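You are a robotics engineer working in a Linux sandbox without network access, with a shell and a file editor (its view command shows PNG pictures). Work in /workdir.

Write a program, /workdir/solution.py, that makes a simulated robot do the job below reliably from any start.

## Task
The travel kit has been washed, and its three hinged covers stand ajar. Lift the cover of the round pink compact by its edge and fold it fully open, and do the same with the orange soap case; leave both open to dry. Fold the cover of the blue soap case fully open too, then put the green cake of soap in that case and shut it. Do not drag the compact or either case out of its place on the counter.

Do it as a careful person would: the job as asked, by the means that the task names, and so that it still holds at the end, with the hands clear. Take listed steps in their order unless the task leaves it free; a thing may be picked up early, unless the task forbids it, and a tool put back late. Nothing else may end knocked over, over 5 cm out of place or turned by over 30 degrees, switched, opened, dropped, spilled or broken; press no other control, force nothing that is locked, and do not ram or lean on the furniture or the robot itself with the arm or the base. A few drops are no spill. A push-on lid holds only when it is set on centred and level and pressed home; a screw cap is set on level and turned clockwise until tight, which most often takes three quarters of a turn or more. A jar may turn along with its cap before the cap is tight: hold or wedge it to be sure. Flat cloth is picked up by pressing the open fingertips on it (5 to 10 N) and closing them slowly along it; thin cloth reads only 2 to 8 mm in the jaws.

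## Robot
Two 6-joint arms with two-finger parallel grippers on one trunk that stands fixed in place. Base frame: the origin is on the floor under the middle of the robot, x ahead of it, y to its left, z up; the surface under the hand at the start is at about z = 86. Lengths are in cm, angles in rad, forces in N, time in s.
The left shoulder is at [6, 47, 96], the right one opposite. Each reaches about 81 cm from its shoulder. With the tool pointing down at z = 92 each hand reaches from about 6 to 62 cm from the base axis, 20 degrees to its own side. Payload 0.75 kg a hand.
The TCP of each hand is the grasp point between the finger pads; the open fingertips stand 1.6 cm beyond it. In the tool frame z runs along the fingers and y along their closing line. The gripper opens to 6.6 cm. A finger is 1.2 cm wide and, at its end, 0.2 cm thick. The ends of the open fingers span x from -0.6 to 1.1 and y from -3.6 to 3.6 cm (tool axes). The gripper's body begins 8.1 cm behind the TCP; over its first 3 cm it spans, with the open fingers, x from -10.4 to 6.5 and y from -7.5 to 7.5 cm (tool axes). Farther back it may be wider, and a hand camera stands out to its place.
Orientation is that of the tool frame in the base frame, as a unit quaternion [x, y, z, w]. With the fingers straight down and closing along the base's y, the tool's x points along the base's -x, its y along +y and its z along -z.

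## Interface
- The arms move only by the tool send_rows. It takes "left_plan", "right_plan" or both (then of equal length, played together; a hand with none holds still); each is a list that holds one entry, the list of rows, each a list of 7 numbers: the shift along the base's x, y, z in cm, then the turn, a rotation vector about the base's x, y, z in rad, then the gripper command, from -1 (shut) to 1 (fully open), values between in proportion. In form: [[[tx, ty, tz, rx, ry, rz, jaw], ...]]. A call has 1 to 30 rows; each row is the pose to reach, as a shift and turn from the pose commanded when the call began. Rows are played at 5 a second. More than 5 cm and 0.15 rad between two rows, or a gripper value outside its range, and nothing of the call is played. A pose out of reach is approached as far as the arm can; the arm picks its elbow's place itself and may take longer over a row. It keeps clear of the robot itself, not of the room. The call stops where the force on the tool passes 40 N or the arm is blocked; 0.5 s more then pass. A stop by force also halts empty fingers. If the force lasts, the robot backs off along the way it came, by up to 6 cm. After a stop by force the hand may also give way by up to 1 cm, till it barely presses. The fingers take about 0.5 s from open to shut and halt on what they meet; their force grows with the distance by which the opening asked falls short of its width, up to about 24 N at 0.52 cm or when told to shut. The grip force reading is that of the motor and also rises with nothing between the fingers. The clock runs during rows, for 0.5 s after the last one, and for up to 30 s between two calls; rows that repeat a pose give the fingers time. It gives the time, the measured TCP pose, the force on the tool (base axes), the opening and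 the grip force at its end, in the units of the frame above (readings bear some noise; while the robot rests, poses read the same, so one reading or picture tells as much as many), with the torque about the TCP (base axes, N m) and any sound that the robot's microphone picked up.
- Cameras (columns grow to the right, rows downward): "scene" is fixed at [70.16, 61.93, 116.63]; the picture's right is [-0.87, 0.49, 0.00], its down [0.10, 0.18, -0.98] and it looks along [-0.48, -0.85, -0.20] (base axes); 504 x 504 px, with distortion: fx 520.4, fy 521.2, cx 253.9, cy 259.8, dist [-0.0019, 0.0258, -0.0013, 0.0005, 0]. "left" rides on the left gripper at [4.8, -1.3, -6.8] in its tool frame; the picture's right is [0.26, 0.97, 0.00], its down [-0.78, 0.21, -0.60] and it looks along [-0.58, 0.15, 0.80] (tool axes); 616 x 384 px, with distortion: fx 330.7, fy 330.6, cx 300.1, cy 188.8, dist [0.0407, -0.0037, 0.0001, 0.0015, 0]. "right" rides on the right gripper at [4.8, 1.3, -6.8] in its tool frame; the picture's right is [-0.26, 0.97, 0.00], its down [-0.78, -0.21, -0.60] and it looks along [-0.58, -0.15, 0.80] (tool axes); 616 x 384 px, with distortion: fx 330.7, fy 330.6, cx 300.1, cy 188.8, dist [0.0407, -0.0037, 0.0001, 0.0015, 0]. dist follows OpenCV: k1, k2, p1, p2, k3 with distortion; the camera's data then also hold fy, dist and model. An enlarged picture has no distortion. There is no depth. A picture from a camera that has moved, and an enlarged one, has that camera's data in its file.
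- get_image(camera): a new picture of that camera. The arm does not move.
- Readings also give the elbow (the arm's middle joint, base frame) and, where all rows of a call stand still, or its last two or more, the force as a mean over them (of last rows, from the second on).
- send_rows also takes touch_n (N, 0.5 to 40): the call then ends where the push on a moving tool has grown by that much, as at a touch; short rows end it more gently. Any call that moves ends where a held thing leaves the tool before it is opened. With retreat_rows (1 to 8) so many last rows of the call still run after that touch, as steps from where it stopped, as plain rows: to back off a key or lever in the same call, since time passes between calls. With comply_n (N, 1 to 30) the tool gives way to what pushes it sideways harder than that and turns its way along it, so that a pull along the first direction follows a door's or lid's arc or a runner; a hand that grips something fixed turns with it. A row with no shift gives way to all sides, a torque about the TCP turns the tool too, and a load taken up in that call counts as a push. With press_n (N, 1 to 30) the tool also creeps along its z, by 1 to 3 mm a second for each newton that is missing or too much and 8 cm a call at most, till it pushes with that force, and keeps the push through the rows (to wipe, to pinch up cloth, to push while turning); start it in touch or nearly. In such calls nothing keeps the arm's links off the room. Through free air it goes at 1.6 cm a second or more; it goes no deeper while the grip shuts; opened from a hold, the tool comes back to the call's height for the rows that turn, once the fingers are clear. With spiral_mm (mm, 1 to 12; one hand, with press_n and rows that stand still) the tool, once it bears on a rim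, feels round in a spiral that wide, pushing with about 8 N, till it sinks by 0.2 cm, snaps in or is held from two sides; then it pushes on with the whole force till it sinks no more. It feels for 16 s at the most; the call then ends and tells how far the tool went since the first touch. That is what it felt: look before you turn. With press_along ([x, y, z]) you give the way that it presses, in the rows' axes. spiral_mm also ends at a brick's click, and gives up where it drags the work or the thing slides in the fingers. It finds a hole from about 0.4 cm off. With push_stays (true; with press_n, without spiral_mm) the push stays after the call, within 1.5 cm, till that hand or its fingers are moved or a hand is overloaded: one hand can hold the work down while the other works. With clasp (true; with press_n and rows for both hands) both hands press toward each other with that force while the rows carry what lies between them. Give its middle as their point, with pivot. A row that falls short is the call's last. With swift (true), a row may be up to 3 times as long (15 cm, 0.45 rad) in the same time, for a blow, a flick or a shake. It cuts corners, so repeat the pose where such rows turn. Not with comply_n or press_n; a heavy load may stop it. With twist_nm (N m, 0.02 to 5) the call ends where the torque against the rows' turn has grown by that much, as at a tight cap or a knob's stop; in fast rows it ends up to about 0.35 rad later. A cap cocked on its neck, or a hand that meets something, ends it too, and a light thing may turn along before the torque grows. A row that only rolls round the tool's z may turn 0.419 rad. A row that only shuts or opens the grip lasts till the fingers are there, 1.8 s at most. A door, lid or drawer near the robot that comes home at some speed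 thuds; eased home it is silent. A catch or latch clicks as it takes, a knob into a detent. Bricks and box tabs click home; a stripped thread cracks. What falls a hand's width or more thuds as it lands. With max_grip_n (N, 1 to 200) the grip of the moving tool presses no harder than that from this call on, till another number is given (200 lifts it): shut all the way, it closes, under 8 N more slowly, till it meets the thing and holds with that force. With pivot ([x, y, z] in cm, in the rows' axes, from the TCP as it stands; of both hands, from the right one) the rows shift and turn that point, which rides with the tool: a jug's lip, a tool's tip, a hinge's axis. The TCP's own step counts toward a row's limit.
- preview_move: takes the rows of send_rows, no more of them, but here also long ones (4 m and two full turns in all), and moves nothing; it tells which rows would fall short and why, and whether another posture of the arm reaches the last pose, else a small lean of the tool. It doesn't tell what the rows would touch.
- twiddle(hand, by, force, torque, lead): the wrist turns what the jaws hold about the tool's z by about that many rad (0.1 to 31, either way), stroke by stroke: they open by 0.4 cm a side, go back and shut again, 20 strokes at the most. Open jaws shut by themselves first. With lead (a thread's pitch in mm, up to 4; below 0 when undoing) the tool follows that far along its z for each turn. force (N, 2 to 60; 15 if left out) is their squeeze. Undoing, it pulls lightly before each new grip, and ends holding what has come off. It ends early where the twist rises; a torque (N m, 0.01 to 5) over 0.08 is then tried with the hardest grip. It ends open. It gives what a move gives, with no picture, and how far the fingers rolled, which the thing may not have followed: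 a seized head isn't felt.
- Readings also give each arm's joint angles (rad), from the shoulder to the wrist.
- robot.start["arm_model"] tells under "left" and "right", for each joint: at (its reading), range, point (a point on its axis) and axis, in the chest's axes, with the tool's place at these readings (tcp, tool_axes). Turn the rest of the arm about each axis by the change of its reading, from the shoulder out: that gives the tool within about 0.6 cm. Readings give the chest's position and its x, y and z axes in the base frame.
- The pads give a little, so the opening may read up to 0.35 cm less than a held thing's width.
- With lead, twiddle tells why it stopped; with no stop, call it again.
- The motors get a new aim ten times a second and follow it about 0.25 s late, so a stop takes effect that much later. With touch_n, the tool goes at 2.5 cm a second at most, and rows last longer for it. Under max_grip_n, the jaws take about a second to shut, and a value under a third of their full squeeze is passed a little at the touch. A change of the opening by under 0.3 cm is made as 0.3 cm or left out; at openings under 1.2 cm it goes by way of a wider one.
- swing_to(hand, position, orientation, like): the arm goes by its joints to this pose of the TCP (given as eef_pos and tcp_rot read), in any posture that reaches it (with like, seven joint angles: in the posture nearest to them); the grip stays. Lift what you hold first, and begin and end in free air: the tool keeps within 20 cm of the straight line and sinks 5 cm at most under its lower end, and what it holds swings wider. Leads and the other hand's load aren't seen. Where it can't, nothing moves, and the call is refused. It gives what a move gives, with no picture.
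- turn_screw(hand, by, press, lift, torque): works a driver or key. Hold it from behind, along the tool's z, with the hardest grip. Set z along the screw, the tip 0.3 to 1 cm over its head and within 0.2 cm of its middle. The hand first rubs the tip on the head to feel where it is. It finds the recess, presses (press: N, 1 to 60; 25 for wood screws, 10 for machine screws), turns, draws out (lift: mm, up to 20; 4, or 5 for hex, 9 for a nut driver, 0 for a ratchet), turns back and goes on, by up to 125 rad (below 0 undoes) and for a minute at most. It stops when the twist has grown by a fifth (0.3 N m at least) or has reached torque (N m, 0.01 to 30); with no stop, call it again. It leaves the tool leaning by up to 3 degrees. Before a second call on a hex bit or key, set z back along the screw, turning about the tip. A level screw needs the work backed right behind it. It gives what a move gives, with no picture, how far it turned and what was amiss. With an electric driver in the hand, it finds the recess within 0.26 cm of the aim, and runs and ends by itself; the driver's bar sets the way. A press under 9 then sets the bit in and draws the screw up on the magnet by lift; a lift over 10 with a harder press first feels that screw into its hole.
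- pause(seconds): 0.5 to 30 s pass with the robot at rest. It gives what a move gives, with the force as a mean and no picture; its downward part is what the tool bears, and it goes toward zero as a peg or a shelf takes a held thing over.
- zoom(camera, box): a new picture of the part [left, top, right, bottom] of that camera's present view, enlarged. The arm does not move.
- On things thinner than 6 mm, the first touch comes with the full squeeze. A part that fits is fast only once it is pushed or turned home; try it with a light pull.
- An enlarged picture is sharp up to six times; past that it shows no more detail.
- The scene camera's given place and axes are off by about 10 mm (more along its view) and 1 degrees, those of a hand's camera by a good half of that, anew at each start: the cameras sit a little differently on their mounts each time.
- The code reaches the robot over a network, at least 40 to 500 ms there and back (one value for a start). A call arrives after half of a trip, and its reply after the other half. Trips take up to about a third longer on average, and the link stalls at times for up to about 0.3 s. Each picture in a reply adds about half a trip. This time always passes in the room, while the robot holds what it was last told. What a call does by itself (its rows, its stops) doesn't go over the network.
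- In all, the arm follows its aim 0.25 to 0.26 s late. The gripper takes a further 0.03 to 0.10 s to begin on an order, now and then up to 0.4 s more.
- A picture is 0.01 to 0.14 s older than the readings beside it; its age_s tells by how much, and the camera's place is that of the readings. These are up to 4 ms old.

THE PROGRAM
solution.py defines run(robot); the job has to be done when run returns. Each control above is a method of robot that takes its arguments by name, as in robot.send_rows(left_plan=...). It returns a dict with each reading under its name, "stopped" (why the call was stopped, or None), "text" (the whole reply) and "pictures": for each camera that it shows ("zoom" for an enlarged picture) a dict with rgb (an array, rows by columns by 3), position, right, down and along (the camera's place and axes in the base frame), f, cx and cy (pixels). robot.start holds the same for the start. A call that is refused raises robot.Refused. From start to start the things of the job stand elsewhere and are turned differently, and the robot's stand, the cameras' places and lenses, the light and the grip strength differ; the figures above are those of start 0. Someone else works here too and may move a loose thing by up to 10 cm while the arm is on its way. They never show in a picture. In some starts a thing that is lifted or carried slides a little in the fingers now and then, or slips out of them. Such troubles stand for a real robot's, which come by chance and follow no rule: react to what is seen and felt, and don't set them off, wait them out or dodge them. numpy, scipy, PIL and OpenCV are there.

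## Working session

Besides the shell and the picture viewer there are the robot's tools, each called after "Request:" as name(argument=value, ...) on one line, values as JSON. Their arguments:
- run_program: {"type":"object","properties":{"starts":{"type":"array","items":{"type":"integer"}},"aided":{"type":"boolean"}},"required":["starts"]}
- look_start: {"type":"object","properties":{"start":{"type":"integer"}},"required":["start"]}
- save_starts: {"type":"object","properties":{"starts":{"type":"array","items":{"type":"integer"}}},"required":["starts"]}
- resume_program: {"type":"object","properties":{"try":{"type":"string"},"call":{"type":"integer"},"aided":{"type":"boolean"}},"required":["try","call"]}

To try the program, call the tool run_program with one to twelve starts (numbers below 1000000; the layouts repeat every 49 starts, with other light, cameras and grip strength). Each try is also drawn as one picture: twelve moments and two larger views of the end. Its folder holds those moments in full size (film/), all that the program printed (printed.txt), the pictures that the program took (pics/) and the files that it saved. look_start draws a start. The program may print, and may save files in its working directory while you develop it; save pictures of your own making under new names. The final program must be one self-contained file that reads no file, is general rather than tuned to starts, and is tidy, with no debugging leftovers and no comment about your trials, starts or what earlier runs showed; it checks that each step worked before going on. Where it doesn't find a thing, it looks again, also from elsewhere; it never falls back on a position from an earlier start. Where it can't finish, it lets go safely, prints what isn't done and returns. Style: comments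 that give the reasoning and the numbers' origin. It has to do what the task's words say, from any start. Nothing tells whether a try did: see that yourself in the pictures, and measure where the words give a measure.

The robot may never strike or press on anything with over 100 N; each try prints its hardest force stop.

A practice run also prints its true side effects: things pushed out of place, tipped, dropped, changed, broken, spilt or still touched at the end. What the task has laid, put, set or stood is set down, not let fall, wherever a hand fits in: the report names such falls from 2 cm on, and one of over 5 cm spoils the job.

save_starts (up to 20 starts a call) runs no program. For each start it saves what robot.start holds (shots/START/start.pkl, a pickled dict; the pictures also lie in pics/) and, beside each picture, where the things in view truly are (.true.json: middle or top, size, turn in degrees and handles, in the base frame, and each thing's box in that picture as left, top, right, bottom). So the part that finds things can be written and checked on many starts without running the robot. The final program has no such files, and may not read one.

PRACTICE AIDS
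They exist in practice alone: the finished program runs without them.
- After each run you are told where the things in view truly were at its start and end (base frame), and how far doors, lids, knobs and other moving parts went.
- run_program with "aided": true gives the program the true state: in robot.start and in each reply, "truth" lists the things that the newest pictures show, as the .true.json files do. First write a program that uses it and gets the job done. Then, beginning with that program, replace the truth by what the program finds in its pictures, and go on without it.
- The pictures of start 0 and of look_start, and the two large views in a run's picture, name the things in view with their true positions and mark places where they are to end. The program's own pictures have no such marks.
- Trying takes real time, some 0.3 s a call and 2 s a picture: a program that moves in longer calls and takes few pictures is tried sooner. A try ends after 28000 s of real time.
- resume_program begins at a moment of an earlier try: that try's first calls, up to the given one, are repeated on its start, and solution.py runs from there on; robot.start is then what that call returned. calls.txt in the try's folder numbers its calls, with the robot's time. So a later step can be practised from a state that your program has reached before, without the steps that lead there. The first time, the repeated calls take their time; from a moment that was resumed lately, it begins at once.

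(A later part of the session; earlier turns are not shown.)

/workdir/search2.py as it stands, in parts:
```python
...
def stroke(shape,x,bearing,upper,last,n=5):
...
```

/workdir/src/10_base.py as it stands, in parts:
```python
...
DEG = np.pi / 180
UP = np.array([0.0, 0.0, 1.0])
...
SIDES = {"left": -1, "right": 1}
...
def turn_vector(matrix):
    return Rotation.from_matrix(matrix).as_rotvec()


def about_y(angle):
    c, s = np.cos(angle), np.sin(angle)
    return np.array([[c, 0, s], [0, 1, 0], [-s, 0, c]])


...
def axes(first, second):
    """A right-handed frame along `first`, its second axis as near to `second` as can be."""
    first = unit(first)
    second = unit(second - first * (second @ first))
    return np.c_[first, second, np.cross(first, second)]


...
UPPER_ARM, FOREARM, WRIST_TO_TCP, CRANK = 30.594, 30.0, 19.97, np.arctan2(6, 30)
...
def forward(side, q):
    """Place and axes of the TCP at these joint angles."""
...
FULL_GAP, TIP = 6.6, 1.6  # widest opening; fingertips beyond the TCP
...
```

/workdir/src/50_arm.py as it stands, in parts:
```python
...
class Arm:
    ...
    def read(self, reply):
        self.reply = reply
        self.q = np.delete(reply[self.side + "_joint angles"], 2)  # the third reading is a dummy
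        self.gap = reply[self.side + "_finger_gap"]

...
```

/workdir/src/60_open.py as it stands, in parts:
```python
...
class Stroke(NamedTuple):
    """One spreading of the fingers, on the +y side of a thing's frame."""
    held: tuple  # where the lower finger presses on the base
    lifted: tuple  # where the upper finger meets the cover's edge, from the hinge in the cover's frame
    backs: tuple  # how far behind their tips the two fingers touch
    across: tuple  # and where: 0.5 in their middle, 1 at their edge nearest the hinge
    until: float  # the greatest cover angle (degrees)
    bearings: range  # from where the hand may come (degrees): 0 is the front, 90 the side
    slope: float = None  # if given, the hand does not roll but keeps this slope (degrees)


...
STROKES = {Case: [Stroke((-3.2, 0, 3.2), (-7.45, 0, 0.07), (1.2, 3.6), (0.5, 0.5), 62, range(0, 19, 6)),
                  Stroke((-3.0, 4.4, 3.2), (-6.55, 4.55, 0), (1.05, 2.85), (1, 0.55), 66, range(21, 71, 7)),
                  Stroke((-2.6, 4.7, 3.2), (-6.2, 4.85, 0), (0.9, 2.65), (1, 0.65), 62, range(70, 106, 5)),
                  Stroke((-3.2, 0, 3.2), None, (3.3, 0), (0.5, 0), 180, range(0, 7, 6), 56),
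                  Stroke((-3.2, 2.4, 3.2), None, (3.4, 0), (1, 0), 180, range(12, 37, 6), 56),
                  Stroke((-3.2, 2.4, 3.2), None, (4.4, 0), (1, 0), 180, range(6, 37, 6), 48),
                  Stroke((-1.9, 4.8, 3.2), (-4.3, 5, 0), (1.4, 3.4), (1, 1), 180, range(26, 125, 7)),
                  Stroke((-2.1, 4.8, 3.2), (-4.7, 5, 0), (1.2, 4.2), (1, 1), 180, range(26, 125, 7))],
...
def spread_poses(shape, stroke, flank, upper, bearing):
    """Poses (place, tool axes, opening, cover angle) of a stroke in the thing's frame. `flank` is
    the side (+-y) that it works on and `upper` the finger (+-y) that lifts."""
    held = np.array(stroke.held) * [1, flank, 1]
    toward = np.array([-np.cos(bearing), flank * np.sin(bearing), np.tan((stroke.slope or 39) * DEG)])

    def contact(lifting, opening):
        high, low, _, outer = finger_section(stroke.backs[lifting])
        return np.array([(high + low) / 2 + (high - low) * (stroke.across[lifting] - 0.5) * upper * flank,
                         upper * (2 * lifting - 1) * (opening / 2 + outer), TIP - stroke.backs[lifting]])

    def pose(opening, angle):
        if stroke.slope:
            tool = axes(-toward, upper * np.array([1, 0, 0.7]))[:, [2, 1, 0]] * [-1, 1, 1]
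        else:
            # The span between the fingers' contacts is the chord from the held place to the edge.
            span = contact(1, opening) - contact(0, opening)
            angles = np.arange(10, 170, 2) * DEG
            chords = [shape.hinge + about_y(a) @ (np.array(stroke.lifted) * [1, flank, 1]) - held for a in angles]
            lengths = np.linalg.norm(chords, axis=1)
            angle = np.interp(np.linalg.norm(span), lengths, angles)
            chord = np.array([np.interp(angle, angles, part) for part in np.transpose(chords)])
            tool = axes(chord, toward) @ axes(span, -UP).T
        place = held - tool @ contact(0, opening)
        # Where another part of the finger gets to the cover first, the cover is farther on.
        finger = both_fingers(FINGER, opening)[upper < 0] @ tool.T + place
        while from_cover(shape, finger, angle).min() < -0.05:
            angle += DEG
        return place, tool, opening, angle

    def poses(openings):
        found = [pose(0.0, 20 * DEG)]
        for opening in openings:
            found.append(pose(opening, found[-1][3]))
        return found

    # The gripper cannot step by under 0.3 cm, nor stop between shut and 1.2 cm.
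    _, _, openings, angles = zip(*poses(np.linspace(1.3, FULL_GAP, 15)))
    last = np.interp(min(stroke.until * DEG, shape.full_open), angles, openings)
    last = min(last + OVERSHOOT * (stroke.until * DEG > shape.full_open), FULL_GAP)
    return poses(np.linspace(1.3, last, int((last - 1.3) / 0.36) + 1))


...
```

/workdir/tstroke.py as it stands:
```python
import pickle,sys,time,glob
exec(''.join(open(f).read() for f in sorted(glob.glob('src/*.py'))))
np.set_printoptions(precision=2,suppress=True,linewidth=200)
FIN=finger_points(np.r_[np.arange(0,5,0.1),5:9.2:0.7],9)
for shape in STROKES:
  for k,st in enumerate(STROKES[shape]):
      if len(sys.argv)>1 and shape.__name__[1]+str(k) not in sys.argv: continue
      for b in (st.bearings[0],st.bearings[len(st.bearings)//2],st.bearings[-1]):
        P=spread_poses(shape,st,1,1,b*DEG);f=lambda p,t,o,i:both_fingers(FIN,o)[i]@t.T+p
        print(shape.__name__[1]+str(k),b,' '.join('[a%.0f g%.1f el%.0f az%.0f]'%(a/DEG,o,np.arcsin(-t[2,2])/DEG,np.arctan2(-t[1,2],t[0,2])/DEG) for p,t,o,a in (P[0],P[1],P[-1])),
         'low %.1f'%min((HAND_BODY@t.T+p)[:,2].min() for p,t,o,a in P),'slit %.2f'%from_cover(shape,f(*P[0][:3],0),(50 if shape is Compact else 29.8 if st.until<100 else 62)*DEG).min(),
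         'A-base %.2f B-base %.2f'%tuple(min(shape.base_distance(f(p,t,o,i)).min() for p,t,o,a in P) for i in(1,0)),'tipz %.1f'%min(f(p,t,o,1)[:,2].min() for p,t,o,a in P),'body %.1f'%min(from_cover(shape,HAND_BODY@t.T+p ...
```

Request:
run_program(starts=[1,2,3,4,5,6])

```text
start 1: the program ran to its end; ended at 63 s after 30 calls; force stops 0; side effects: none; picture: runs/014_start1/film.png
truly, at the start (base frame, cm): compact lid middle [54.0, -15.0, 90.0], turned to 50.0 degrees (shut 0.0, open 125.0); soap case lid middle [56.9, 3.4, 91.5], turned to 29.8 degrees (shut 0.0, open 130.0); soap case lid middle [43.2, 18.0, 91.5], turned to 29.8 degrees (shut 0.0, open 130.0); cake of soap middle [40.5, -13.4, 87.3], turned 13.0 degrees; soap case middle [56.5, 4.0, 87.6], turned -142.0 degrees; soap case middle [42.5, 18.0, 87.6], turned -90.0 degrees; press stud middle [51.6, 26.5, 86.7], turned -96.0 degrees; press stud middle [51.5, 29.2, 86.7], turned -100.0 degrees; folded glasses middle [59.4, -62.0, 88.1], turned -85.0 degrees; press stud middle [54.1, 26.6, 86.7], turned -91.0 degrees; press stud middle [51.8, 31.8, 86.7], turned -88.0 degrees; stud tray middle [53.9, 28.0, 86.7], turned -90.0 degrees; press stud middle [54.1, 29.4, 86.7], turned -100.0 degrees; silver bangle middle [60.4, -78.0, 86.6], turned 0.0 degrees; press stud middle [54.2, 31.9, 86.7], turned -99.0 degrees; cleaner start button middle [67.3, -85.0, 88.6], slid to -0.0 (shut 0.0, open 0.3)
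truly, at the end (base frame, cm): compact lid middle [54.0, -15.0, 90.0], turned to 50.0 degrees (shut 0.0, open 125.0); soap case lid middle [56.9, 3.4, 91.5], turned to 29.8 degrees (shut 0.0, open 130.0); soap case lid middle [43.2, 18.0, 91.5], turned to 29.8 degrees (shut 0.0, open 130.0); cake of soap middle [40.5, -13.4, 87.3], turned 13.0 degrees; soap case middle [56.5, 4.0, 87.6], turned -142.0 degrees; thread spool middle [50.9, 49.0, 88.6], turned 0.0 degrees; press stud middle [51.8, 31.8, 86.7], turned -88.0 degrees; measuring jug middle [62.4, -40.0, 93.2], turned -60.0 degrees; press stud middle [51.5, 29.2, 86.7], turned -100.0 degrees; press stud middle [54.2, 31.9, 86.7], turned -99.0 degrees; bobbin middle [58.9, 43.0, 86.6], turned 0.0 degrees; press stud middle [51.6, 26.5, 86.7], turned -96.0 degrees; press stud middle [54.1, 29.4, 86.7], turned -100.0 degrees; folded glasses middle [59.4, -62.0, 88.1], turned -85.0 degrees; soap case middle [42.5, 18.0, 87.6], turned -90.0 degrees; stud tray middle [53.9, 28.0, 86.7], turned -90.0 degrees
truly, parts that move: compact lid turns from 0 (shut) to 125 (open) degrees: 50 at the start, 50 to 50 on the way, 50 at the end; soap case lid turns from 0 (shut) to 130 (open) degrees: 29.8 at the start, 29.8 to 29.8 on the way, 29.8 at the end; soap case lid turns from 0 (shut) to 130 (open) degrees: 29.8 at the start, 29.8 to 29.8 on the way, 29.8 at the end; cleaner start button slides from 0 (shut) to 3 (open) mm: -0 at the start, -0 to -0 on the way, -0 at the end; platform top drawer slides from 0 (shut) to 346 (open) mm: 0 at the start, 0 to 0 on the way, 0 at the end; press ram slides from 0 (shut) to 38 (open) mm: 0 at the start, 0 to 0 on the way, 0 at the end
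l 18 22 27 29 27 35 23 26 22
r 22 24 29 20 28 38 19 28 25

start 2: the program ran to its end; ended at 64 s after 30 calls; force stops 0; side effects: none; picture: runs/014_start2/film.png
truly, at the start (base frame, cm): compact lid middle [51.2, 0.0, 90.0], turned to 50.0 degrees (shut 0.0, open 125.0); soap case lid middle [61.1, 14.2, 91.5], turned to 29.8 degrees (shut 0.0, open 130.0); soap case lid middle [40.4, 33.0, 91.5], turned to 29.8 degrees (shut 0.0, open 130.0); cake of soap middle [35.9, 13.0, 87.3], turned 31.0 degrees; soap case middle [61.5, 14.8, 87.6], turned 145.0 degrees; silver bangle middle [57.6, -63.0, 86.6], turned 0.0 degrees; folded glasses middle [56.6, -47.0, 88.1], turned -85.0 degrees; soap case middle [39.7, 33.0, 87.6], turned -90.0 degrees; soaking bowl middle [56.9, -85.0, 90.0], turned -90.0 degrees; cleaner start button middle [67.3, -70.0, 88.6], slid to -0.0 (shut 0.0, open 0.3); tank lid middle [76.8, -63.0, 98.1], turned to -0.0 degrees (shut 0.0, open 105.0); ultrasonic cleaner middle [75.4, -63.0, 91.7], turned -90.0 degrees; sponge middle [45.0, -100.0, 87.6]; press stud middle [51.6, 41.5, 86.7], turned -96.0 degrees; powder compact middle [49.7, 0.0, 86.5], turned -90.0 degrees; press stud middle [51.5, 44.2, 86.7], turned -100.0 degrees
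truly, at the end (base frame, cm): compact lid middle [51.2, 0.0, 90.0], turned to 50.0 degrees (shut 0.0, open 125.0); soap case lid middle [61.1, 14.2, 91.5], turned to 29.8 degrees (shut 0.0, open 130.0); soap case lid middle [40.4, 33.0, 91.5], turned to 29.8 degrees (shut 0.0, open 130.0); cake of soap middle [35.9, 13.0, 87.3], turned 31.0 degrees; soap case middle [61.5, 14.8, 87.6], turned 145.0 degrees; soap case middle [39.7, 33.0, 87.6], turned -90.0 degrees; press stud middle [51.5, 44.2, 86.7], turned -100.0 degrees; press stud middle [51.6, 41.5, 86.7], turned -96.0 degrees; folded glasses middle [56.6, -47.0, 88.1], turned -85.0 degrees; press stud middle [54.1, 44.4, 86.7], turned -100.0 degrees; stud tray middle [53.9, 43.0, 86.7], turned -90.0 degrees; press stud middle [54.1, 41.6, 86.7], turned -91.0 degrees; thimble middle [48.9, 70.0, 87.1], turned 0.0 degrees; silver bangle middle [57.6, -63.0, 86.6], turned 0.0 degrees; measuring jug middle [59.5, -25.0, 93.2], turned -60.0 degrees
truly, parts that move: compact lid turns from 0 (shut) to 125 (open) degrees: 50 at the start, 50 to 50 on the way, 50 at the end; soap case lid turns from 0 (shut) to 130 (open) degrees: 29.8 at the start, 29.8 to 29.8 on the way, 29.8 at the end; soap case lid turns from 0 (shut) to 130 (open) degrees: 29.8 at the start, 29.8 to 29.8 on the way, 29.8 at the end; cleaner start button slides from 0 (shut) to 3 (open) mm: -0 at the start, -0 to -0 on the way, -0 at the end; tank lid turns from 0 (shut) to 105 (open) degrees: -0 at the start, -0 to -0 on the way, -0 at the end; platform top drawer slides from 0 (shut) to 346 (open) mm: 0 at the start, 0 to 0 on the way, 0 at the end
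l 24 26 30 5 32 38 34 28 25
r 23 26 29 33 26 26 35 29 24

start 3: the program ran to its end; ended at 63 s after 30 calls; force stops 0; side effects: none; picture: runs/014_start3/film.png
truly, at the start (base frame, cm): compact lid middle [46.5, -16.3, 90.0], turned to 50.0 degrees (shut 0.0, open 125.0); soap case lid middle [49.6, 3.9, 91.5], turned to 29.8 degrees (shut 0.0, open 130.0); soap case lid middle [35.7, 16.7, 91.5], turned to 29.8 degrees (shut 0.0, open 130.0); cake of soap middle [33.6, -1.1, 87.3], turned 163.0 degrees; soap case middle [50.2, 3.5, 87.6], turned 52.0 degrees; soap case middle [35.0, 16.7, 87.6], turned -90.0 degrees; folded glasses middle [51.9, -63.3, 88.1], turned -85.0 degrees; silver bangle middle [52.9, -79.3, 86.6], turned 0.0 degrees; press stud middle [51.6, 16.5, 86.7], turned -96.0 degrees; press stud middle [51.5, 19.2, 86.7], turned -100.0 degrees; press stud middle [51.8, 21.8, 86.7], turned -88.0 degrees; press stud middle [54.1, 16.6, 86.7], turned -91.0 degrees; stud tray middle [53.9, 18.0, 86.7], turned -90.0 degrees; press stud middle [54.1, 19.4, 86.7], turned -100.0 degrees; press stud middle [54.2, 21.9, 86.7], turned -99.0 degrees; tailor chalk middle [49.9, 30.9, 86.3], turned 20.0 degrees
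truly, at the end (base frame, cm): compact lid middle [46.5, -16.3, 90.0], turned to 50.0 degrees (shut 0.0, open 125.0); soap case lid middle [49.6, 3.9, 91.5], turned to 29.8 degrees (shut 0.0, open 130.0); soap case lid middle [35.7, 16.7, 91.5], turned to 29.8 degrees (shut 0.0, open 130.0); cake of soap middle [33.6, -1.1, 87.3], turned 163.0 degrees; soap case middle [50.2, 3.5, 87.6], turned 52.0 degrees; measuring jug middle [54.9, -41.3, 93.2], turned -60.0 degrees; thimble middle [48.9, 45.0, 87.1], turned 0.0 degrees; leather tab middle [51.9, 55.0, 86.2], turned -86.0 degrees; folded glasses middle [51.9, -63.3, 88.1], turned -85.0 degrees; tailor chalk middle [49.9, 30.9, 86.3], turned 20.0 degrees; thread spool middle [58.9, 40.0, 88.6], turned 0.0 degrees; soap case middle [35.0, 16.7, 87.6], turned -90.0 degrees; leather tab middle [58.9, 56.0, 86.2], turned -86.0 degrees; bobbin middle [58.9, 33.0, 86.6], turned 0.0 degrees; press stud middle [51.8, 21.8, 86.7], turned -88.0 degrees; powder compact middle [45.0, -16.3, 86.5], turned -90.0 degrees
truly, parts that move: compact lid turns from 0 (shut) to 125 (open) degrees: 50 at the start, 50 to 50 on the way, 50 at the end; soap case lid turns from 0 (shut) to 130 (open) degrees: 29.8 at the start, 29.8 to 29.8 on the way, 29.8 at the end; soap case lid turns from 0 (shut) to 130 (open) degrees: 29.8 at the start, 29.8 to 29.8 on the way, 29.8 at the end
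l 20 22 26 33 30 36 28 25 22
r 20 25 30 34 27 37 31 29 22

start 4: the program ran to its end; ended at 66 s after 30 calls; force stops 0; side effects: none; picture: runs/014_start4/film.png
truly, at the start (base frame, cm): compact lid middle [46.5, -31.2, 90.0], turned to 50.0 degrees (shut 0.0, open 125.0); soap case lid middle [45.2, -13.2, 91.5], turned to 29.8 degrees (shut 0.0, open 130.0); soap case lid middle [35.7, 1.8, 91.5], turned to 29.8 degrees (shut 0.0, open 130.0); cake of soap middle [23.8, -26.8, 87.3], turned -53.0 degrees; soap case middle [45.3, -13.9, 87.6], turned 6.0 degrees; thimble middle [48.9, 45.0, 87.1], turned 0.0 degrees; powder compact middle [45.0, -31.2, 86.5], turned -90.0 degrees; thread spool middle [50.9, 39.0, 88.6], turned 0.0 degrees; leather tab middle [51.9, 55.0, 86.2], turned -86.0 degrees; tailor chalk middle [49.9, 30.9, 86.3], turned 20.0 degrees; thread spool middle [58.9, 40.0, 88.6], turned 0.0 degrees; leather tab middle [58.9, 56.0, 86.2], turned -86.0 degrees; bobbin middle [58.9, 33.0, 86.6], turned 0.0 degrees; measuring jug middle [54.9, -56.2, 93.2], turned -60.0 degrees; soap case middle [35.0, 1.8, 87.6], turned -90.0 degrees
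truly, at the end (base frame, cm): compact lid middle [46.5, -31.2, 90.0], turned to 50.0 degrees (shut 0.0, open 125.0); soap case lid middle [45.2, -13.2, 91.5], turned to 29.8 degrees (shut 0.0, open 130.0); soap case lid middle [35.7, 1.8, 91.5], turned to 29.8 degrees (shut 0.0, open 130.0); cake of soap middle [23.8, -26.8, 87.3], turned -53.0 degrees; soap case middle [45.3, -13.9, 87.6], turned 6.0 degrees; thimble middle [48.9, 45.0, 87.1], turned 0.0 degrees; measuring jug middle [54.9, -56.2, 93.2], turned -60.0 degrees; thread spool middle [50.9, 39.0, 88.6], turned 0.0 degrees; powder compact middle [45.0, -31.2, 86.5], turned -90.0 degrees; leather tab middle [51.9, 55.0, 86.2], turned -86.0 degrees; tailor chalk middle [49.9, 30.9, 86.3], turned 20.0 degrees; thread spool middle [58.9, 40.0, 88.6], turned 0.0 degrees; leather tab middle [58.9, 56.0, 86.2], turned -86.0 degrees; bobbin middle [58.9, 33.0, 86.6], turned 0.0 degrees
truly, parts that move: compact lid turns from 0 (shut) to 125 (open) degrees: 50 at the start, 50 to 50 on the way, 50 at the end; soap case lid turns from 0 (shut) to 130 (open) degrees: 29.8 at the start, 29.8 to 29.8 on the way, 29.8 at the end; soap case lid turns from 0 (shut) to 130 (open) degrees: 29.8 at the start, 29.8 to 29.8 on the way, 29.8 at the end; press lever turns from 0 (shut) to 38 (open) degrees: -0 at the start, -0 to -0 on the way, -0 at the end; press ram slides from 0 (shut) to 38 (open) mm: 0 at the start, 0 to 0 on the way, 0 at the end; platform top drawer slides from 0 (shut) to 346 (open) mm: 0 at the start, 0 to 0 on the way, 0 at the end; peg jaw turns from 0 (shut) to 22 (open) degrees: -0 at the start, -0 to -0 on the way, -0 at the end
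l 11 22 27 31 30 14 33 27 20
r 20 14 28 34 14 34 33 27 23

start 5: the program crashed; ended at 18 s after 9 calls; force stops 2, the hardest at 40 N; side effects: none; picture: runs/014_start5/film.png
truly, at the start (base frame, cm): compact lid middle [46.5, -13.6, 90.0], turned to 50.0 degrees (shut 0.0, open 125.0); soap case lid middle [47.9, 2.5, 91.5], turned to 29.8 degrees (shut 0.0, open 130.0); soap case lid middle [35.7, 19.4, 91.5], turned to 29.8 degrees (shut 0.0, open 130.0); cake of soap middle [25.5, 0.4, 87.3], turned 110.0 degrees; soap case middle [47.2, 2.5, 87.6], turned -91.0 degrees; soap case middle [35.0, 19.4, 87.6], turned -90.0 degrees; powder compact middle [45.0, -13.6, 86.5], turned -90.0 degrees; press stud middle [51.6, 21.5, 86.7], turned -96.0 degrees; press stud middle [51.5, 24.2, 86.7], turned -100.0 degrees; press stud middle [54.1, 21.6, 86.7], turned -91.0 degrees; press stud middle [51.8, 26.8, 86.7], turned -88.0 degrees; stud tray middle [53.9, 23.0, 86.7], turned -90.0 degrees; press stud middle [54.1, 24.4, 86.7], turned -100.0 degrees; press stud middle [54.2, 26.9, 86.7], turned -99.0 degrees; measuring jug middle [54.9, -38.6, 93.2], turned -60.0 degrees; dosing cup middle [64.9, -22.6, 89.0], turned 0.0 degrees
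truly, at the end (base frame, cm): compact lid middle [46.5, -13.6, 90.0], turned to 50.0 degrees (shut 0.0, open 125.0); soap case lid middle [47.9, 2.5, 91.5], turned to 29.8 degrees (shut 0.0, open 130.0); soap case lid middle [35.7, 19.4, 91.5], turned to 29.8 degrees (shut 0.0, open 130.0); cake of soap middle [25.5, 0.4, 87.3], turned 110.0 degrees; soap case middle [47.2, 2.5, 87.6], turned -91.0 degrees; powder compact middle [45.0, -13.6, 86.5], turned -90.0 degrees; soap case middle [35.0, 19.4, 87.6], turned -90.0 degrees; press stud middle [51.6, 21.5, 86.7], turned -96.0 degrees; press stud middle [54.1, 21.6, 86.7], turned -91.0 degrees; press stud middle [51.5, 24.2, 86.7], turned -100.0 degrees; stud tray middle [53.9, 23.0, 86.7], turned -90.0 degrees; press stud middle [54.1, 24.4, 86.7], turned -100.0 degrees; press stud middle [51.8, 26.8, 86.7], turned -88.0 degrees; press stud middle [54.2, 26.9, 86.7], turned -99.0 degrees; dosing cup middle [64.9, -22.6, 89.0], turned 0.0 degrees; measuring jug middle [54.9, -38.6, 93.2], turned -60.0 degrees
truly, parts that move: compact lid turns from 0 (shut) to 125 (open) degrees: 50 at the start, 50 to 50 on the way, 50 at the end; soap case lid turns from 0 (shut) to 130 (open) degrees: 29.8 at the start, 29.8 to 29.8 on the way, 29.8 at the end; soap case lid turns from 0 (shut) to 130 (open) degrees: 29.8 at the start, 29.8 to 29.8 on the way, 29.8 at the end
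Traceback (most recent call last):
  File "solution.py", line 1341, in run
    try: arm.follow([post(b)], pace=1.0); out += ' %.0f' % np.linalg.norm(arm.reply[side + '_wrist_force'])
         ~~~~~~~~~~^^^^^^^^^^^^^^^^^^^^^
  File "solution.py", line 1285, in _f
    try: _follow(s, path, *a, **k)
         ~~~~~~~^^^^^^^^^^^^^^^^^^
  File "solution.py", line 784, in follow
    self.send(steps[first:first + 18], **options)
    ~~~~~~~~~^^^^^^^^^^^^^^^^^^^^^^^^^^^^^^^^^^^^
  File "solution.py", line 757, in send
    raise Blocked(self.reply["stopped"])
<run_path>.Blocked: stopped in row 4 (left hand): the force on the tool passed its limit at 40 N (the readings are from after the stop) (hand on the other arm); the commanded pose is now the measured one

During handling of the above exception, another exception occurred:

Traceback (most recent call last):
  File "solution.py", line 1343, in run
    out += ' STOP@%.2f(%.0f)' % (arm.q[2] - CRANK, np.linalg.norm(arm.reply[side + '_wrist_force'])); arm.get_in_step()
                                                                                                      ~~~~~~~~~~~~~~~^^
  File "solution.py", line 816, in get_in_step
    self.read(self.robot.swing_to(hand=self.side, position=place.tolist(), like=np.insert(q, 2, 0).tolist(),
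              ~~~~~~~~~~~~~~~~~~~^^^^^^^^^^^^^^^^^^^^^^^^^^^^^^^^^^^^^^^^^^^^^^^^^^^^^^^^^^^^^^^^^^^^^^^^^^^
Refused: it found no way there; nothing moved

start 6: the program ran to its end; ended at 63 s after 30 calls; force stops 0; side effects: none; picture: runs/014_start6/film.png
truly, at the start (base frame, cm): compact lid middle [58.3, -25.0, 90.0], turned to 50.0 degrees (shut 0.0, open 125.0); soap case lid middle [59.1, -2.7, 91.5], turned to 29.8 degrees (shut 0.0, open 130.0); soap case lid middle [47.5, 8.0, 91.5], turned to 29.8 degrees (shut 0.0, open 130.0); cake of soap middle [38.7, -13.0, 87.3], turned -118.0 degrees; soap case middle [58.4, -2.6, 87.6], turned -100.0 degrees; soap case middle [46.8, 8.0, 87.6], turned -90.0 degrees; press stud middle [56.6, 16.5, 86.7], turned -96.0 degrees; press stud middle [56.5, 19.2, 86.7], turned -100.0 degrees; powder compact middle [56.8, -25.0, 86.5], turned -90.0 degrees; press stud middle [56.8, 21.8, 86.7], turned -88.0 degrees; press stud middle [59.1, 16.6, 86.7], turned -91.0 degrees; stud tray middle [58.9, 18.0, 86.7], turned -90.0 degrees; press stud middle [59.1, 19.4, 86.7], turned -100.0 degrees; press stud middle [59.2, 21.9, 86.7], turned -99.0 degrees; tailor chalk middle [54.9, 30.9, 86.3], turned 20.0 degrees
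truly, at the end (base frame, cm): compact lid middle [58.3, -25.0, 90.0], turned to 50.0 degrees (shut 0.0, open 125.0); soap case lid middle [59.1, -2.7, 91.5], turned to 29.8 degrees (shut 0.0, open 130.0); soap case lid middle [47.5, 8.0, 91.5], turned to 29.8 degrees (shut 0.0, open 130.0); cake of soap middle [38.7, -13.0, 87.3], turned -118.0 degrees; soap case middle [58.4, -2.6, 87.6], turned -100.0 degrees; thimble middle [53.9, 45.0, 87.1], turned 0.0 degrees; thread spool middle [55.9, 39.0, 88.6], turned 0.0 degrees; leather tab middle [56.9, 55.0, 86.2], turned -86.0 degrees; tailor chalk middle [54.9, 30.9, 86.3], turned 20.0 degrees; measuring jug middle [66.6, -50.0, 93.2], turned -60.0 degrees
truly, parts that move: compact lid turns from 0 (shut) to 125 (open) degrees: 50 at the start, 50 to 50 on the way, 50 at the end; soap case lid turns from 0 (shut) to 130 (open) degrees: 29.8 at the start, 29.8 to 29.8 on the way, 29.8 at the end; soap case lid turns from 0 (shut) to 130 (open) degrees: 29.8 at the start, 29.8 to 29.8 on the way, 29.8 at the end; press lever turns from 0 (shut) to 38 (open) degrees: -0 at the start, -0 to -0 on the way, -0 at the end
l 22 26 32 36 4 38 26 25 25
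r 18 22 25 14 9 35 11 26 21
```

```bash
cd /workdir
python3 - <<'E'
import pickle,numpy as np
np.set_printoptions(precision=2,suppress=True,linewidth=200)
LOG,V=pickle.load(open('runs/013_start0/log.pkl','rb'))
pa=None
for n,side,aim,cmd,q,fw,touch,ex in LOG:
    if 131<=n<=140 or 158<=n<=176: print(n,'daim',np.degrees(aim-pa)[1:3],'fw',fw[1:3],'q-cmd',np.degrees(q-cmd)[1:5],'q-aim',np.degrees(q-aim),'extra',np.degrees(ex[:,1:3]).T.ravel(),'q',q[1:3])
    pa=aim
E
```

```text
131 daim [  6.45 -21.22] fw [1 0] q-cmd [ 0.39  0.72  0.29 -0.06] q-aim [-0.03  0.13  0.07  0.5  -0.17 -0.58] extra [ 0.38  0.04 -0.1  -0.03] q [0.47 1.25]
134 daim [ 8.48 -1.17] fw [1 0] q-cmd [ 0.3   1.24 -0.05  0.09] q-aim [ 0.07 -0.04  0.55 -0.14 -0.5  -0.1 ] extra [ 0.38  0.02  0.22 -0.03] q [0.62 1.24]
135 daim [ 4.08 -3.54] fw [1 0] q-cmd [ 0.38  0.82 -0.17  0.07] q-aim [-0.1   0.06 -0.2  -0.17 -0.22 -0.02] extra [ 0.38  0.06  0.1  -0.03] q [0.69 1.16]
136 daim [0. 0.] fw [1 1] q-cmd [ 0.53  0.2  -0.02  0.01] q-aim [ 0.02  0.18  0.43 -0.06  0.01 -0.02] extra [0.38 0.16 0.1  0.23] q [0.69 1.18]
137 daim [0. 0.] fw [0 0] q-cmd [ 2.02  1.73  0.18 -0.67] q-aim [ 0.02 -1.26  0.83  0.17 -0.68 -0.14] extra [0.02 0.16 0.46 0.23] q [0.67 1.18]
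138 daim [0. 0.] fw [1 0] q-cmd [ 0.24  1.46 -0.16 -0.57] q-aim [ 0.02 -0.22  0.2  -0.06 -0.22  0.09] extra [0.02 0.03 0.58 0.23] q [0.69 1.17]
139 daim [ 2.61 -2.35] fw [1 0] q-cmd [0.7  0.54 0.05 0.6 ] q-aim [-0.01  0.37 -0.84  0.18  0.44 -0.06] extra [0.02 0.25 0.22 0.23] q [0.74 1.11]
140 daim [0.6  0.59] fw [1 1] q-cmd [ 0.5  -0.53 -0.04  0.3 ] q-aim [ 0.04 -0.05 -0.56 -0.15 -0.13  0.38] extra [0.02 0.25 0.22 0.23] q [0.75 1.13]
158 daim [-2.96 -6.7 ] fw [0 0] q-cmd [ 2.17  1.43  0.37 -0.82] q-aim [-0.01 -0.52  0.41  0.39 -0.58  0.2 ] extra [-0.25  0.25  0.46  0.44] q [0.41 1.14]
160 daim [7.99 4.59] fw [1 1] q-cmd [ 0.75 -0.97 -0.14  0.59] q-aim [-0.01  0.2  -1.21 -0.08  0.16 -0.07] extra [-0.25  0.37  0.46  0.08] q [0.56 1.19]
161 daim [0.29 3.29] fw [1 1] q-cmd [ 0.64 -0.43  0.27  0.04] q-aim [-0.21 -0.03 -0.31  0.05 -0.49 -0.09] extra [-0.25  0.35  0.46 -0.11] q [0.56 1.26]
162 daim [0. 0.] fw [1 1] q-cmd [ 0.62 -0.5   0.13 -0.16] q-aim [ 0.08 -0.03 -0.2  -0.12  0.43  0.19] extra [-0.25  0.33  0.46 -0.22] q [0.56 1.27]
163 daim [0. 0.] fw [1 1] q-cmd [ 0.71 -0.51 -0.23  0.55] q-aim [ 0.08  0.08 -0.08 -0.12  0.32  0.19] extra [-0.25  0.38  0.46 -0.27] q [0.57 1.27]
164 daim [0.54 2.91] fw [1 1] q-cmd [ 0.34 -0.37  0.24  0.42] q-aim [-0.16 -0.34  0.1   0.07 -0.   -0.1 ] extra [-0.25  0.18  0.46 -0.21] q [0.57 1.32]
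165 daim [0. 0.] fw [1 0] q-cmd [0.25 0.97 0.16 0.14] q-aim [-0.11 -0.22 -0.3  -0.05 -0.29  0.01] extra [-0.25  0.04  0.29 -0.21] q [0.57 1.32]
166 daim [0. 0.] fw [1 1] q-cmd [ 0.12  0.27  0.13 -0.5 ] q-aim [ 0.01 -0.22  0.68 -0.05 -0.17  0.13] extra [-0.25 -0.09  0.29  0.15] q [0.57 1.33]
167 daim [0. 0.] fw [1 0] q-cmd [ 0.39  0.67 -0.07  0.08] q-aim [ 0.12  0.18 -0.41 -0.22  0.51 -0.1 ] extra [-0.25  0.02  0.04  0.15] q [0.58 1.31]
170 daim [-2.36 -4.14] fw [0 0] q-cmd [ 2.51  1.36 -0.14 -0.39] q-aim [ 0.14  0.02  0.52  0.04 -0.26  0.39] extra [-0.24  0.02  0.35  0.15] q [0.53 1.26]
172 daim [ 26.95 -48.85] fw [1 0] q-cmd [ 1.    0.15 -0.17  0.44] q-aim [ 0.11  0.68 -1.   -0.02  0.72 -0.36] extra [-0.24  0.38 -0.01  0.15] q [1.02 0.38]
173 daim [0. 0.] fw [0 1] q-cmd [ 3.76 -0.19 -0.07  0.11] q-aim [-0.    0.8  -0.14  0.1  -0.14  0.04] extra [ 0.12  0.38 -0.01  0.07] q [1.02 0.39]
174 daim [0. 0.] fw [0 1] q-cmd [ 3.72 -1.13  0.12  0.8 ] q-aim [-0.    0.4  -1.    0.1   0.72  0.16] extra [ 0.36  0.38 -0.01 -0.29] q [1.01 0.38]
176 daim [-1.61  4.39] fw [0 1] q-cmd [0. 0. 0. 0.] q-aim [0. 0. 0. 0. 0. 0.] extra [ 0.36  0.38 -0.01 -0.29] q [0.98 0.47]
```

```bash
cd /workdir; cat > tlag.py <<'E'
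import pickle,sys,re,glob
exec(''.join(open(f).read() for f in sorted(glob.glob('src/*.py'))))
np.set_printoptions(precision=2,suppress=True,linewidth=200)
def jac(side,q):
    p,T=forward(side,q);return np.array([np.r_[(forward(side,q+e*1e-5)[0]-p),turn_vector(forward(side,q+e*1e-5)[1]@T.T)/DEG]/1e-5*DEG for e in np.eye(6)]).T
def feats(q,fw):
    r2=FOREARM*np.sin(q[1]+q[2]);r1=UPPER_ARM*np.sin(q[1]+CRANK)+r2;h=forward('right',np.r_[0,q[1:]])[1][0,2]
    A=np.zeros((6,20))
    for j in range(6):A[j,2*j+fw[j]]=1
    A[1,12+fw[1]]=(r1+0.2*20*h-50)/10;A[2,14+fw[2]]=(r2+0.3*20*h-30)/10;A[4,16+fw[4]]=h;A[1,18+fw[1]]=h
    return A
allr=[]
for d in sys.argv[1:]:
    LOG,V=pickle.load(open(d+'/log.pkl','rb'));last={}
    for n,side,aim,cmd,q,fw,touch,_ in LOG:
        if side in last and not touch and np.abs(q-cmd).max()>0 and (np.abs(aim-last[side])[1:3]>0.7*DEG).all(): allr.append((d,side,q,fw,(q-cmd)/DEG,jac(side,q)))
        last[side]=aim
def fit(R,prior=None,w=0.01):
    S=np.array([0.1]*3+[0.3]*3);x0=np.zeros(20) if prior is None else prior
    A=np.array([(r[5]@feats(r[2],r[3]))/S[:,None] for r in R]);b=np.array([(r[5]@r[4])/S for r in R]);wt=np.ones(len(R))
    for _ in range(5):
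        a=(A*wt[:,None,None]).reshape(-1,20);x=x0+np.linalg.solve(a.T@a+w*np.eye(20),a.T@((b-A@x0)*wt[:,None]).ravel());res=b-A@x;wt=1/np.sqrt(1+(res**2).mean(1)/4)
    return x,res*S
x,res=fit(allr);print(len(allr),x,'\nrms',res.std(0),'mad',1.48*np.median(np.abs(res),0))
for d in sys.argv[1:]:
    for side in SIDES:
        R=[r for r in allr if r[0]==d and r[1]==side]
        if len(R)>8: y,res=fit(R,x,np.r_[[10]*12,[1e4]*8]);print(d,side,len(R),(y-x)[:12],res.std(0))
E
python3 tlag.py runs/010_start0 runs/012_start0 runs/013_start0
```

```text
83 [ 0.14 -0.21  2.8   0.39  0.81 -0.12  0.09 -0.02  0.11 -0.14  0.05 -0.23  0.56  0.09  0.31  0.12  0.29  0.06  0.01 -0.05] 
rms [0.13 0.12 0.26 0.15 0.58 0.35] mad [0.12 0.1  0.11 0.16 0.19 0.18]
runs/010_start0 right 10 [ 0.18  0.    0.09  0.02 -0.11  0.01 -0.18 -0.05  0.06  0.1   0.06  0.11] [0.16 0.17 0.68 0.15 1.54 0.85]
runs/012_start0 left 9 [-0.04  0.05  0.02 -0.09 -0.02 -0.04  0.02  0.11 -0.02  0.09  0.04  0.1 ] [0.14 0.09 0.11 0.15 0.13 0.15]
runs/012_start0 right 27 [-0.05 -0.02  0.02  0.04 -0.02 -0.05  0.01  0.01 -0.03 -0.08 -0.02 -0.  ] [0.09 0.09 0.06 0.11 0.21 0.16]
runs/013_start0 right 24 [ 0.06 -0.02  0.02 -0.03  0.01 -0.02 -0.    0.01  0.05  0.08 -0.05 -0.11] [0.12 0.1  0.11 0.2  0.21 0.12]
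```

```bash
cd /workdir; python3 - <<'E'
s=open('src/60_open.py').read()
s=s.replace("""    slope: float = None  # if given, the hand does not roll but keeps this slope (degrees)""","""    steady: float = 0  # up to this opening the hand does not roll""")
old=s[s.index("                  Stroke((-3.2, 0, 3.2), None"):s.index("                  Stroke((-1.9, 4.8")]
new="""                  Stroke((-3.2, 0, 3.2), (-2, 0, 0), (2.9, 0), (0.5, 0.5), 180, range(0, 7, 6), 4.2),
                  Stroke((-3.2, 1.2, 3.2), (-2, 0, 0), (2.9, 0), (1, 0.5), 180, range(14, 57, 7), 4.2),
"""
s=s.replace(old,new)
s=s.replace("np.tan((stroke.slope or 39) * DEG)])","0.8])")
old=s[s.index("        if stroke.slope:"):s.index("        place = held - tool @ contact(0, opening)")]
new="""        # The span between the fingers' contacts is the chord from the held place to the lifted one.
        span = contact(1, max(opening, stroke.steady)) - contact(0, max(opening, stroke.steady))
        reached = np.interp(np.linalg.norm(span), np.linalg.norm(chords, axis=1), angles)
        chord = np.array([np.interp(reached, angles, part) for part in chords.T])
        tool = axes(chord, toward) @ axes(span, -UP).T
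        angle = reached if opening > stroke.steady or not stroke.steady else angle
"""
s=s.replace(old,new)
s=s.replace("""
    def contact(lifting, opening):""","""    angles = np.arange(10, 170, 2) * DEG
    chords = np.array([shape.hinge + about_y(a) @ (np.array(stroke.lifted) * [1, flank, 1]) - held for a in angles])

    def contact(lifting, opening):""")
open('src/60_open.py','w').write(s)
E
python3 tstroke.py a3 a4 a5 o0; python3 - <<'E'
import glob
exec(''.join(open(f).read() for f in sorted(glob.glob('/workdir/src/*.py'))))
for k,b in((3,0),(4,28),(4,56)):
    print(' '.join('%.1f:%.0f/%.0f'%(o,a/DEG,np.arcsin(-t[2,2])/DEG) for p,t,o,a in spread_poses(Case,STROKES[Case][k],1,1,b*DEG)))
E
```

```text
Traceback (most recent call last):
  File "/workdir/tstroke.py", line 9, in <module>
    P=spread_poses(shape,st,1,1,b*DEG);f=lambda p,t,o,i:both_fingers(FIN,o)[i]@t.T+p
  File "<string>", line 949, in spread_poses
  File "<string>", line 940, in poses
  File "<string>", line 928, in pose
ValueError: fp and xp are not of the same length.
Traceback (most recent call last):
  File "<stdin>", line 4, in <module>
  File "<string>", line 949, in spread_poses
  File "<string>", line 940, in poses
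  File "<string>", line 928, in pose
ValueError: fp and xp are not of the same length.
```

```bash
cd /workdir; python3 - <<'E'
s=open('src/60_open.py').read()
s=s.replace("""    _, _, openings, angles = zip(*poses(np.linspace(1.3, FULL_GAP, 15)))
    last = np.interp(min(stroke.until * DEG, shape.full_open), angles, openings)""","""    _, _, openings, results = zip(*poses(np.linspace(1.3, FULL_GAP, 15)))
    last = np.interp(min(stroke.until * DEG, shape.full_open), results, openings)""")
open('src/60_open.py','w').write(s)
E
python3 tstroke.py a3 a4 a5 o0; python3 - <<'E'
import glob
exec(''.join(open(f).read() for f in sorted(glob.glob('/workdir/src/*.py'))))
for k,b in((3,0),(4,28),(4,56)):
    print(' '.join('%.1f:%.0f/%.0f'%(o,a/DEG,np.arcsin(-t[2,2])/DEG) for p,t,o,a in spread_poses(Case,STROKES[Case][k],1,1,b*DEG)))
E
```

```text
a3 0 [a40 g0.0 el45 az-0] [a50 g1.3 el45 az-0] [a145 g6.1 el61 az-0] low 3.6 slit 2.60 A-base -0.02 B-base 1.00 tipz 1.3 body 3.7
a3 6 [a40 g0.0 el45 az7] [a50 g1.3 el45 az7] [a145 g6.1 el60 az12] low 3.4 slit 2.63 A-base -0.05 B-base 1.00 tipz 1.3 body 3.6
a3 6 [a40 g0.0 el45 az7] [a50 g1.3 el45 az7] [a145 g6.1 el60 az12] low 3.4 slit 2.63 A-base -0.05 B-base 1.00 tipz 1.3 body 3.6
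a4 14 [a42 g0.0 el46 az15] [a52 g1.3 el46 az15] [a144 g6.1 el60 az20] low 3.8 slit 2.34 A-base 0.00 B-base 1.00 tipz 1.5 body 3.6
a4 35 [a45 g0.0 el42 az37] [a55 g1.3 el42 az37] [a144 g6.0 el51 az48] low 3.8 slit 2.02 A-base -0.00 B-base 1.00 tipz 1.9 body 3.0
a4 56 [a47 g0.0 el34 az50] [a56 g1.3 el34 az50] [a143 g6.0 el41 az60] low 2.8 slit 1.81 A-base -0.00 B-base 1.00 tipz 2.3 body 2.8
a5 26 [a52 g0.0 el66 az48] [a58 g1.3 el59 az39] [a147 g5.4 el65 az59] low 7.0 slit 0.70 A-base -0.00 B-base 0.36 tipz 2.2 body 3.2
a5 75 [a44 g0.0 el47 az85] [a53 g1.3 el41 az78] [a147 g6.2 el42 az88] low 4.3 slit 1.00 A-base -0.00 B-base 0.55 tipz 2.7 body 4.3
a5 124 [a37 g0.0 el27 az111] [a52 g1.3 el21 az103] [a140 g6.2 el37 az91] low 0.8 slit 0.88 A-base -0.02 B-base 0.38 tipz 2.6 body 5.3
o0 32 [a50 g0.0 el63 az81] [a54 g1.3 el58 az57] [a137 g6.0 el60 az74] low 5.5 slit -0.02 A-base -0.00 B-base 0.05 tipz 1.0 body 5.0
o0 68 [a34 g0.0 el50 az90] [a46 g1.3 el44 az76] [a136 g6.3 el44 az86] low 2.9 slit 0.48 A-base 0.00 B-base 0.09 tipz 1.0 body 6.2
o0 98 [a34 g0.0 el40 az100] [a46 g1.3 el32 az90] [a134 g6.3 el37 az88] low 0.5 slit 0.49 A-base -0.00 B-base 0.12 tipz 1.0 body 6.6
0.0:40/45 1.3:50/45 1.7:53/45 2.0:56/45 2.4:59/45 2.8:62/45 3.2:65/45 3.5:68/45 3.9:71/45 4.3:81/46 4.7:91/48 5.0:101/50 5.4:113/53 5.8:127/56 6.1:145/61
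0.0:44/44 1.3:55/44 1.7:57/44 2.0:60/44 2.4:63/44 2.8:66/44 3.1:68/44 3.5:71/44 3.8:74/44 4.2:80/44 4.6:89/45 4.9:100/47 5.3:113/49 5.7:126/51 6.0:144/54
0.0:47/34 1.3:56/34 1.7:60/34 2.1:63/34 2.5:66/34 2.9:68/34 3.2:72/34 3.6:75/34 4.0:78/34 4.4:85/35 4.8:97/36 5.2:111/37 5.6:126/39 6.0:143/41
```

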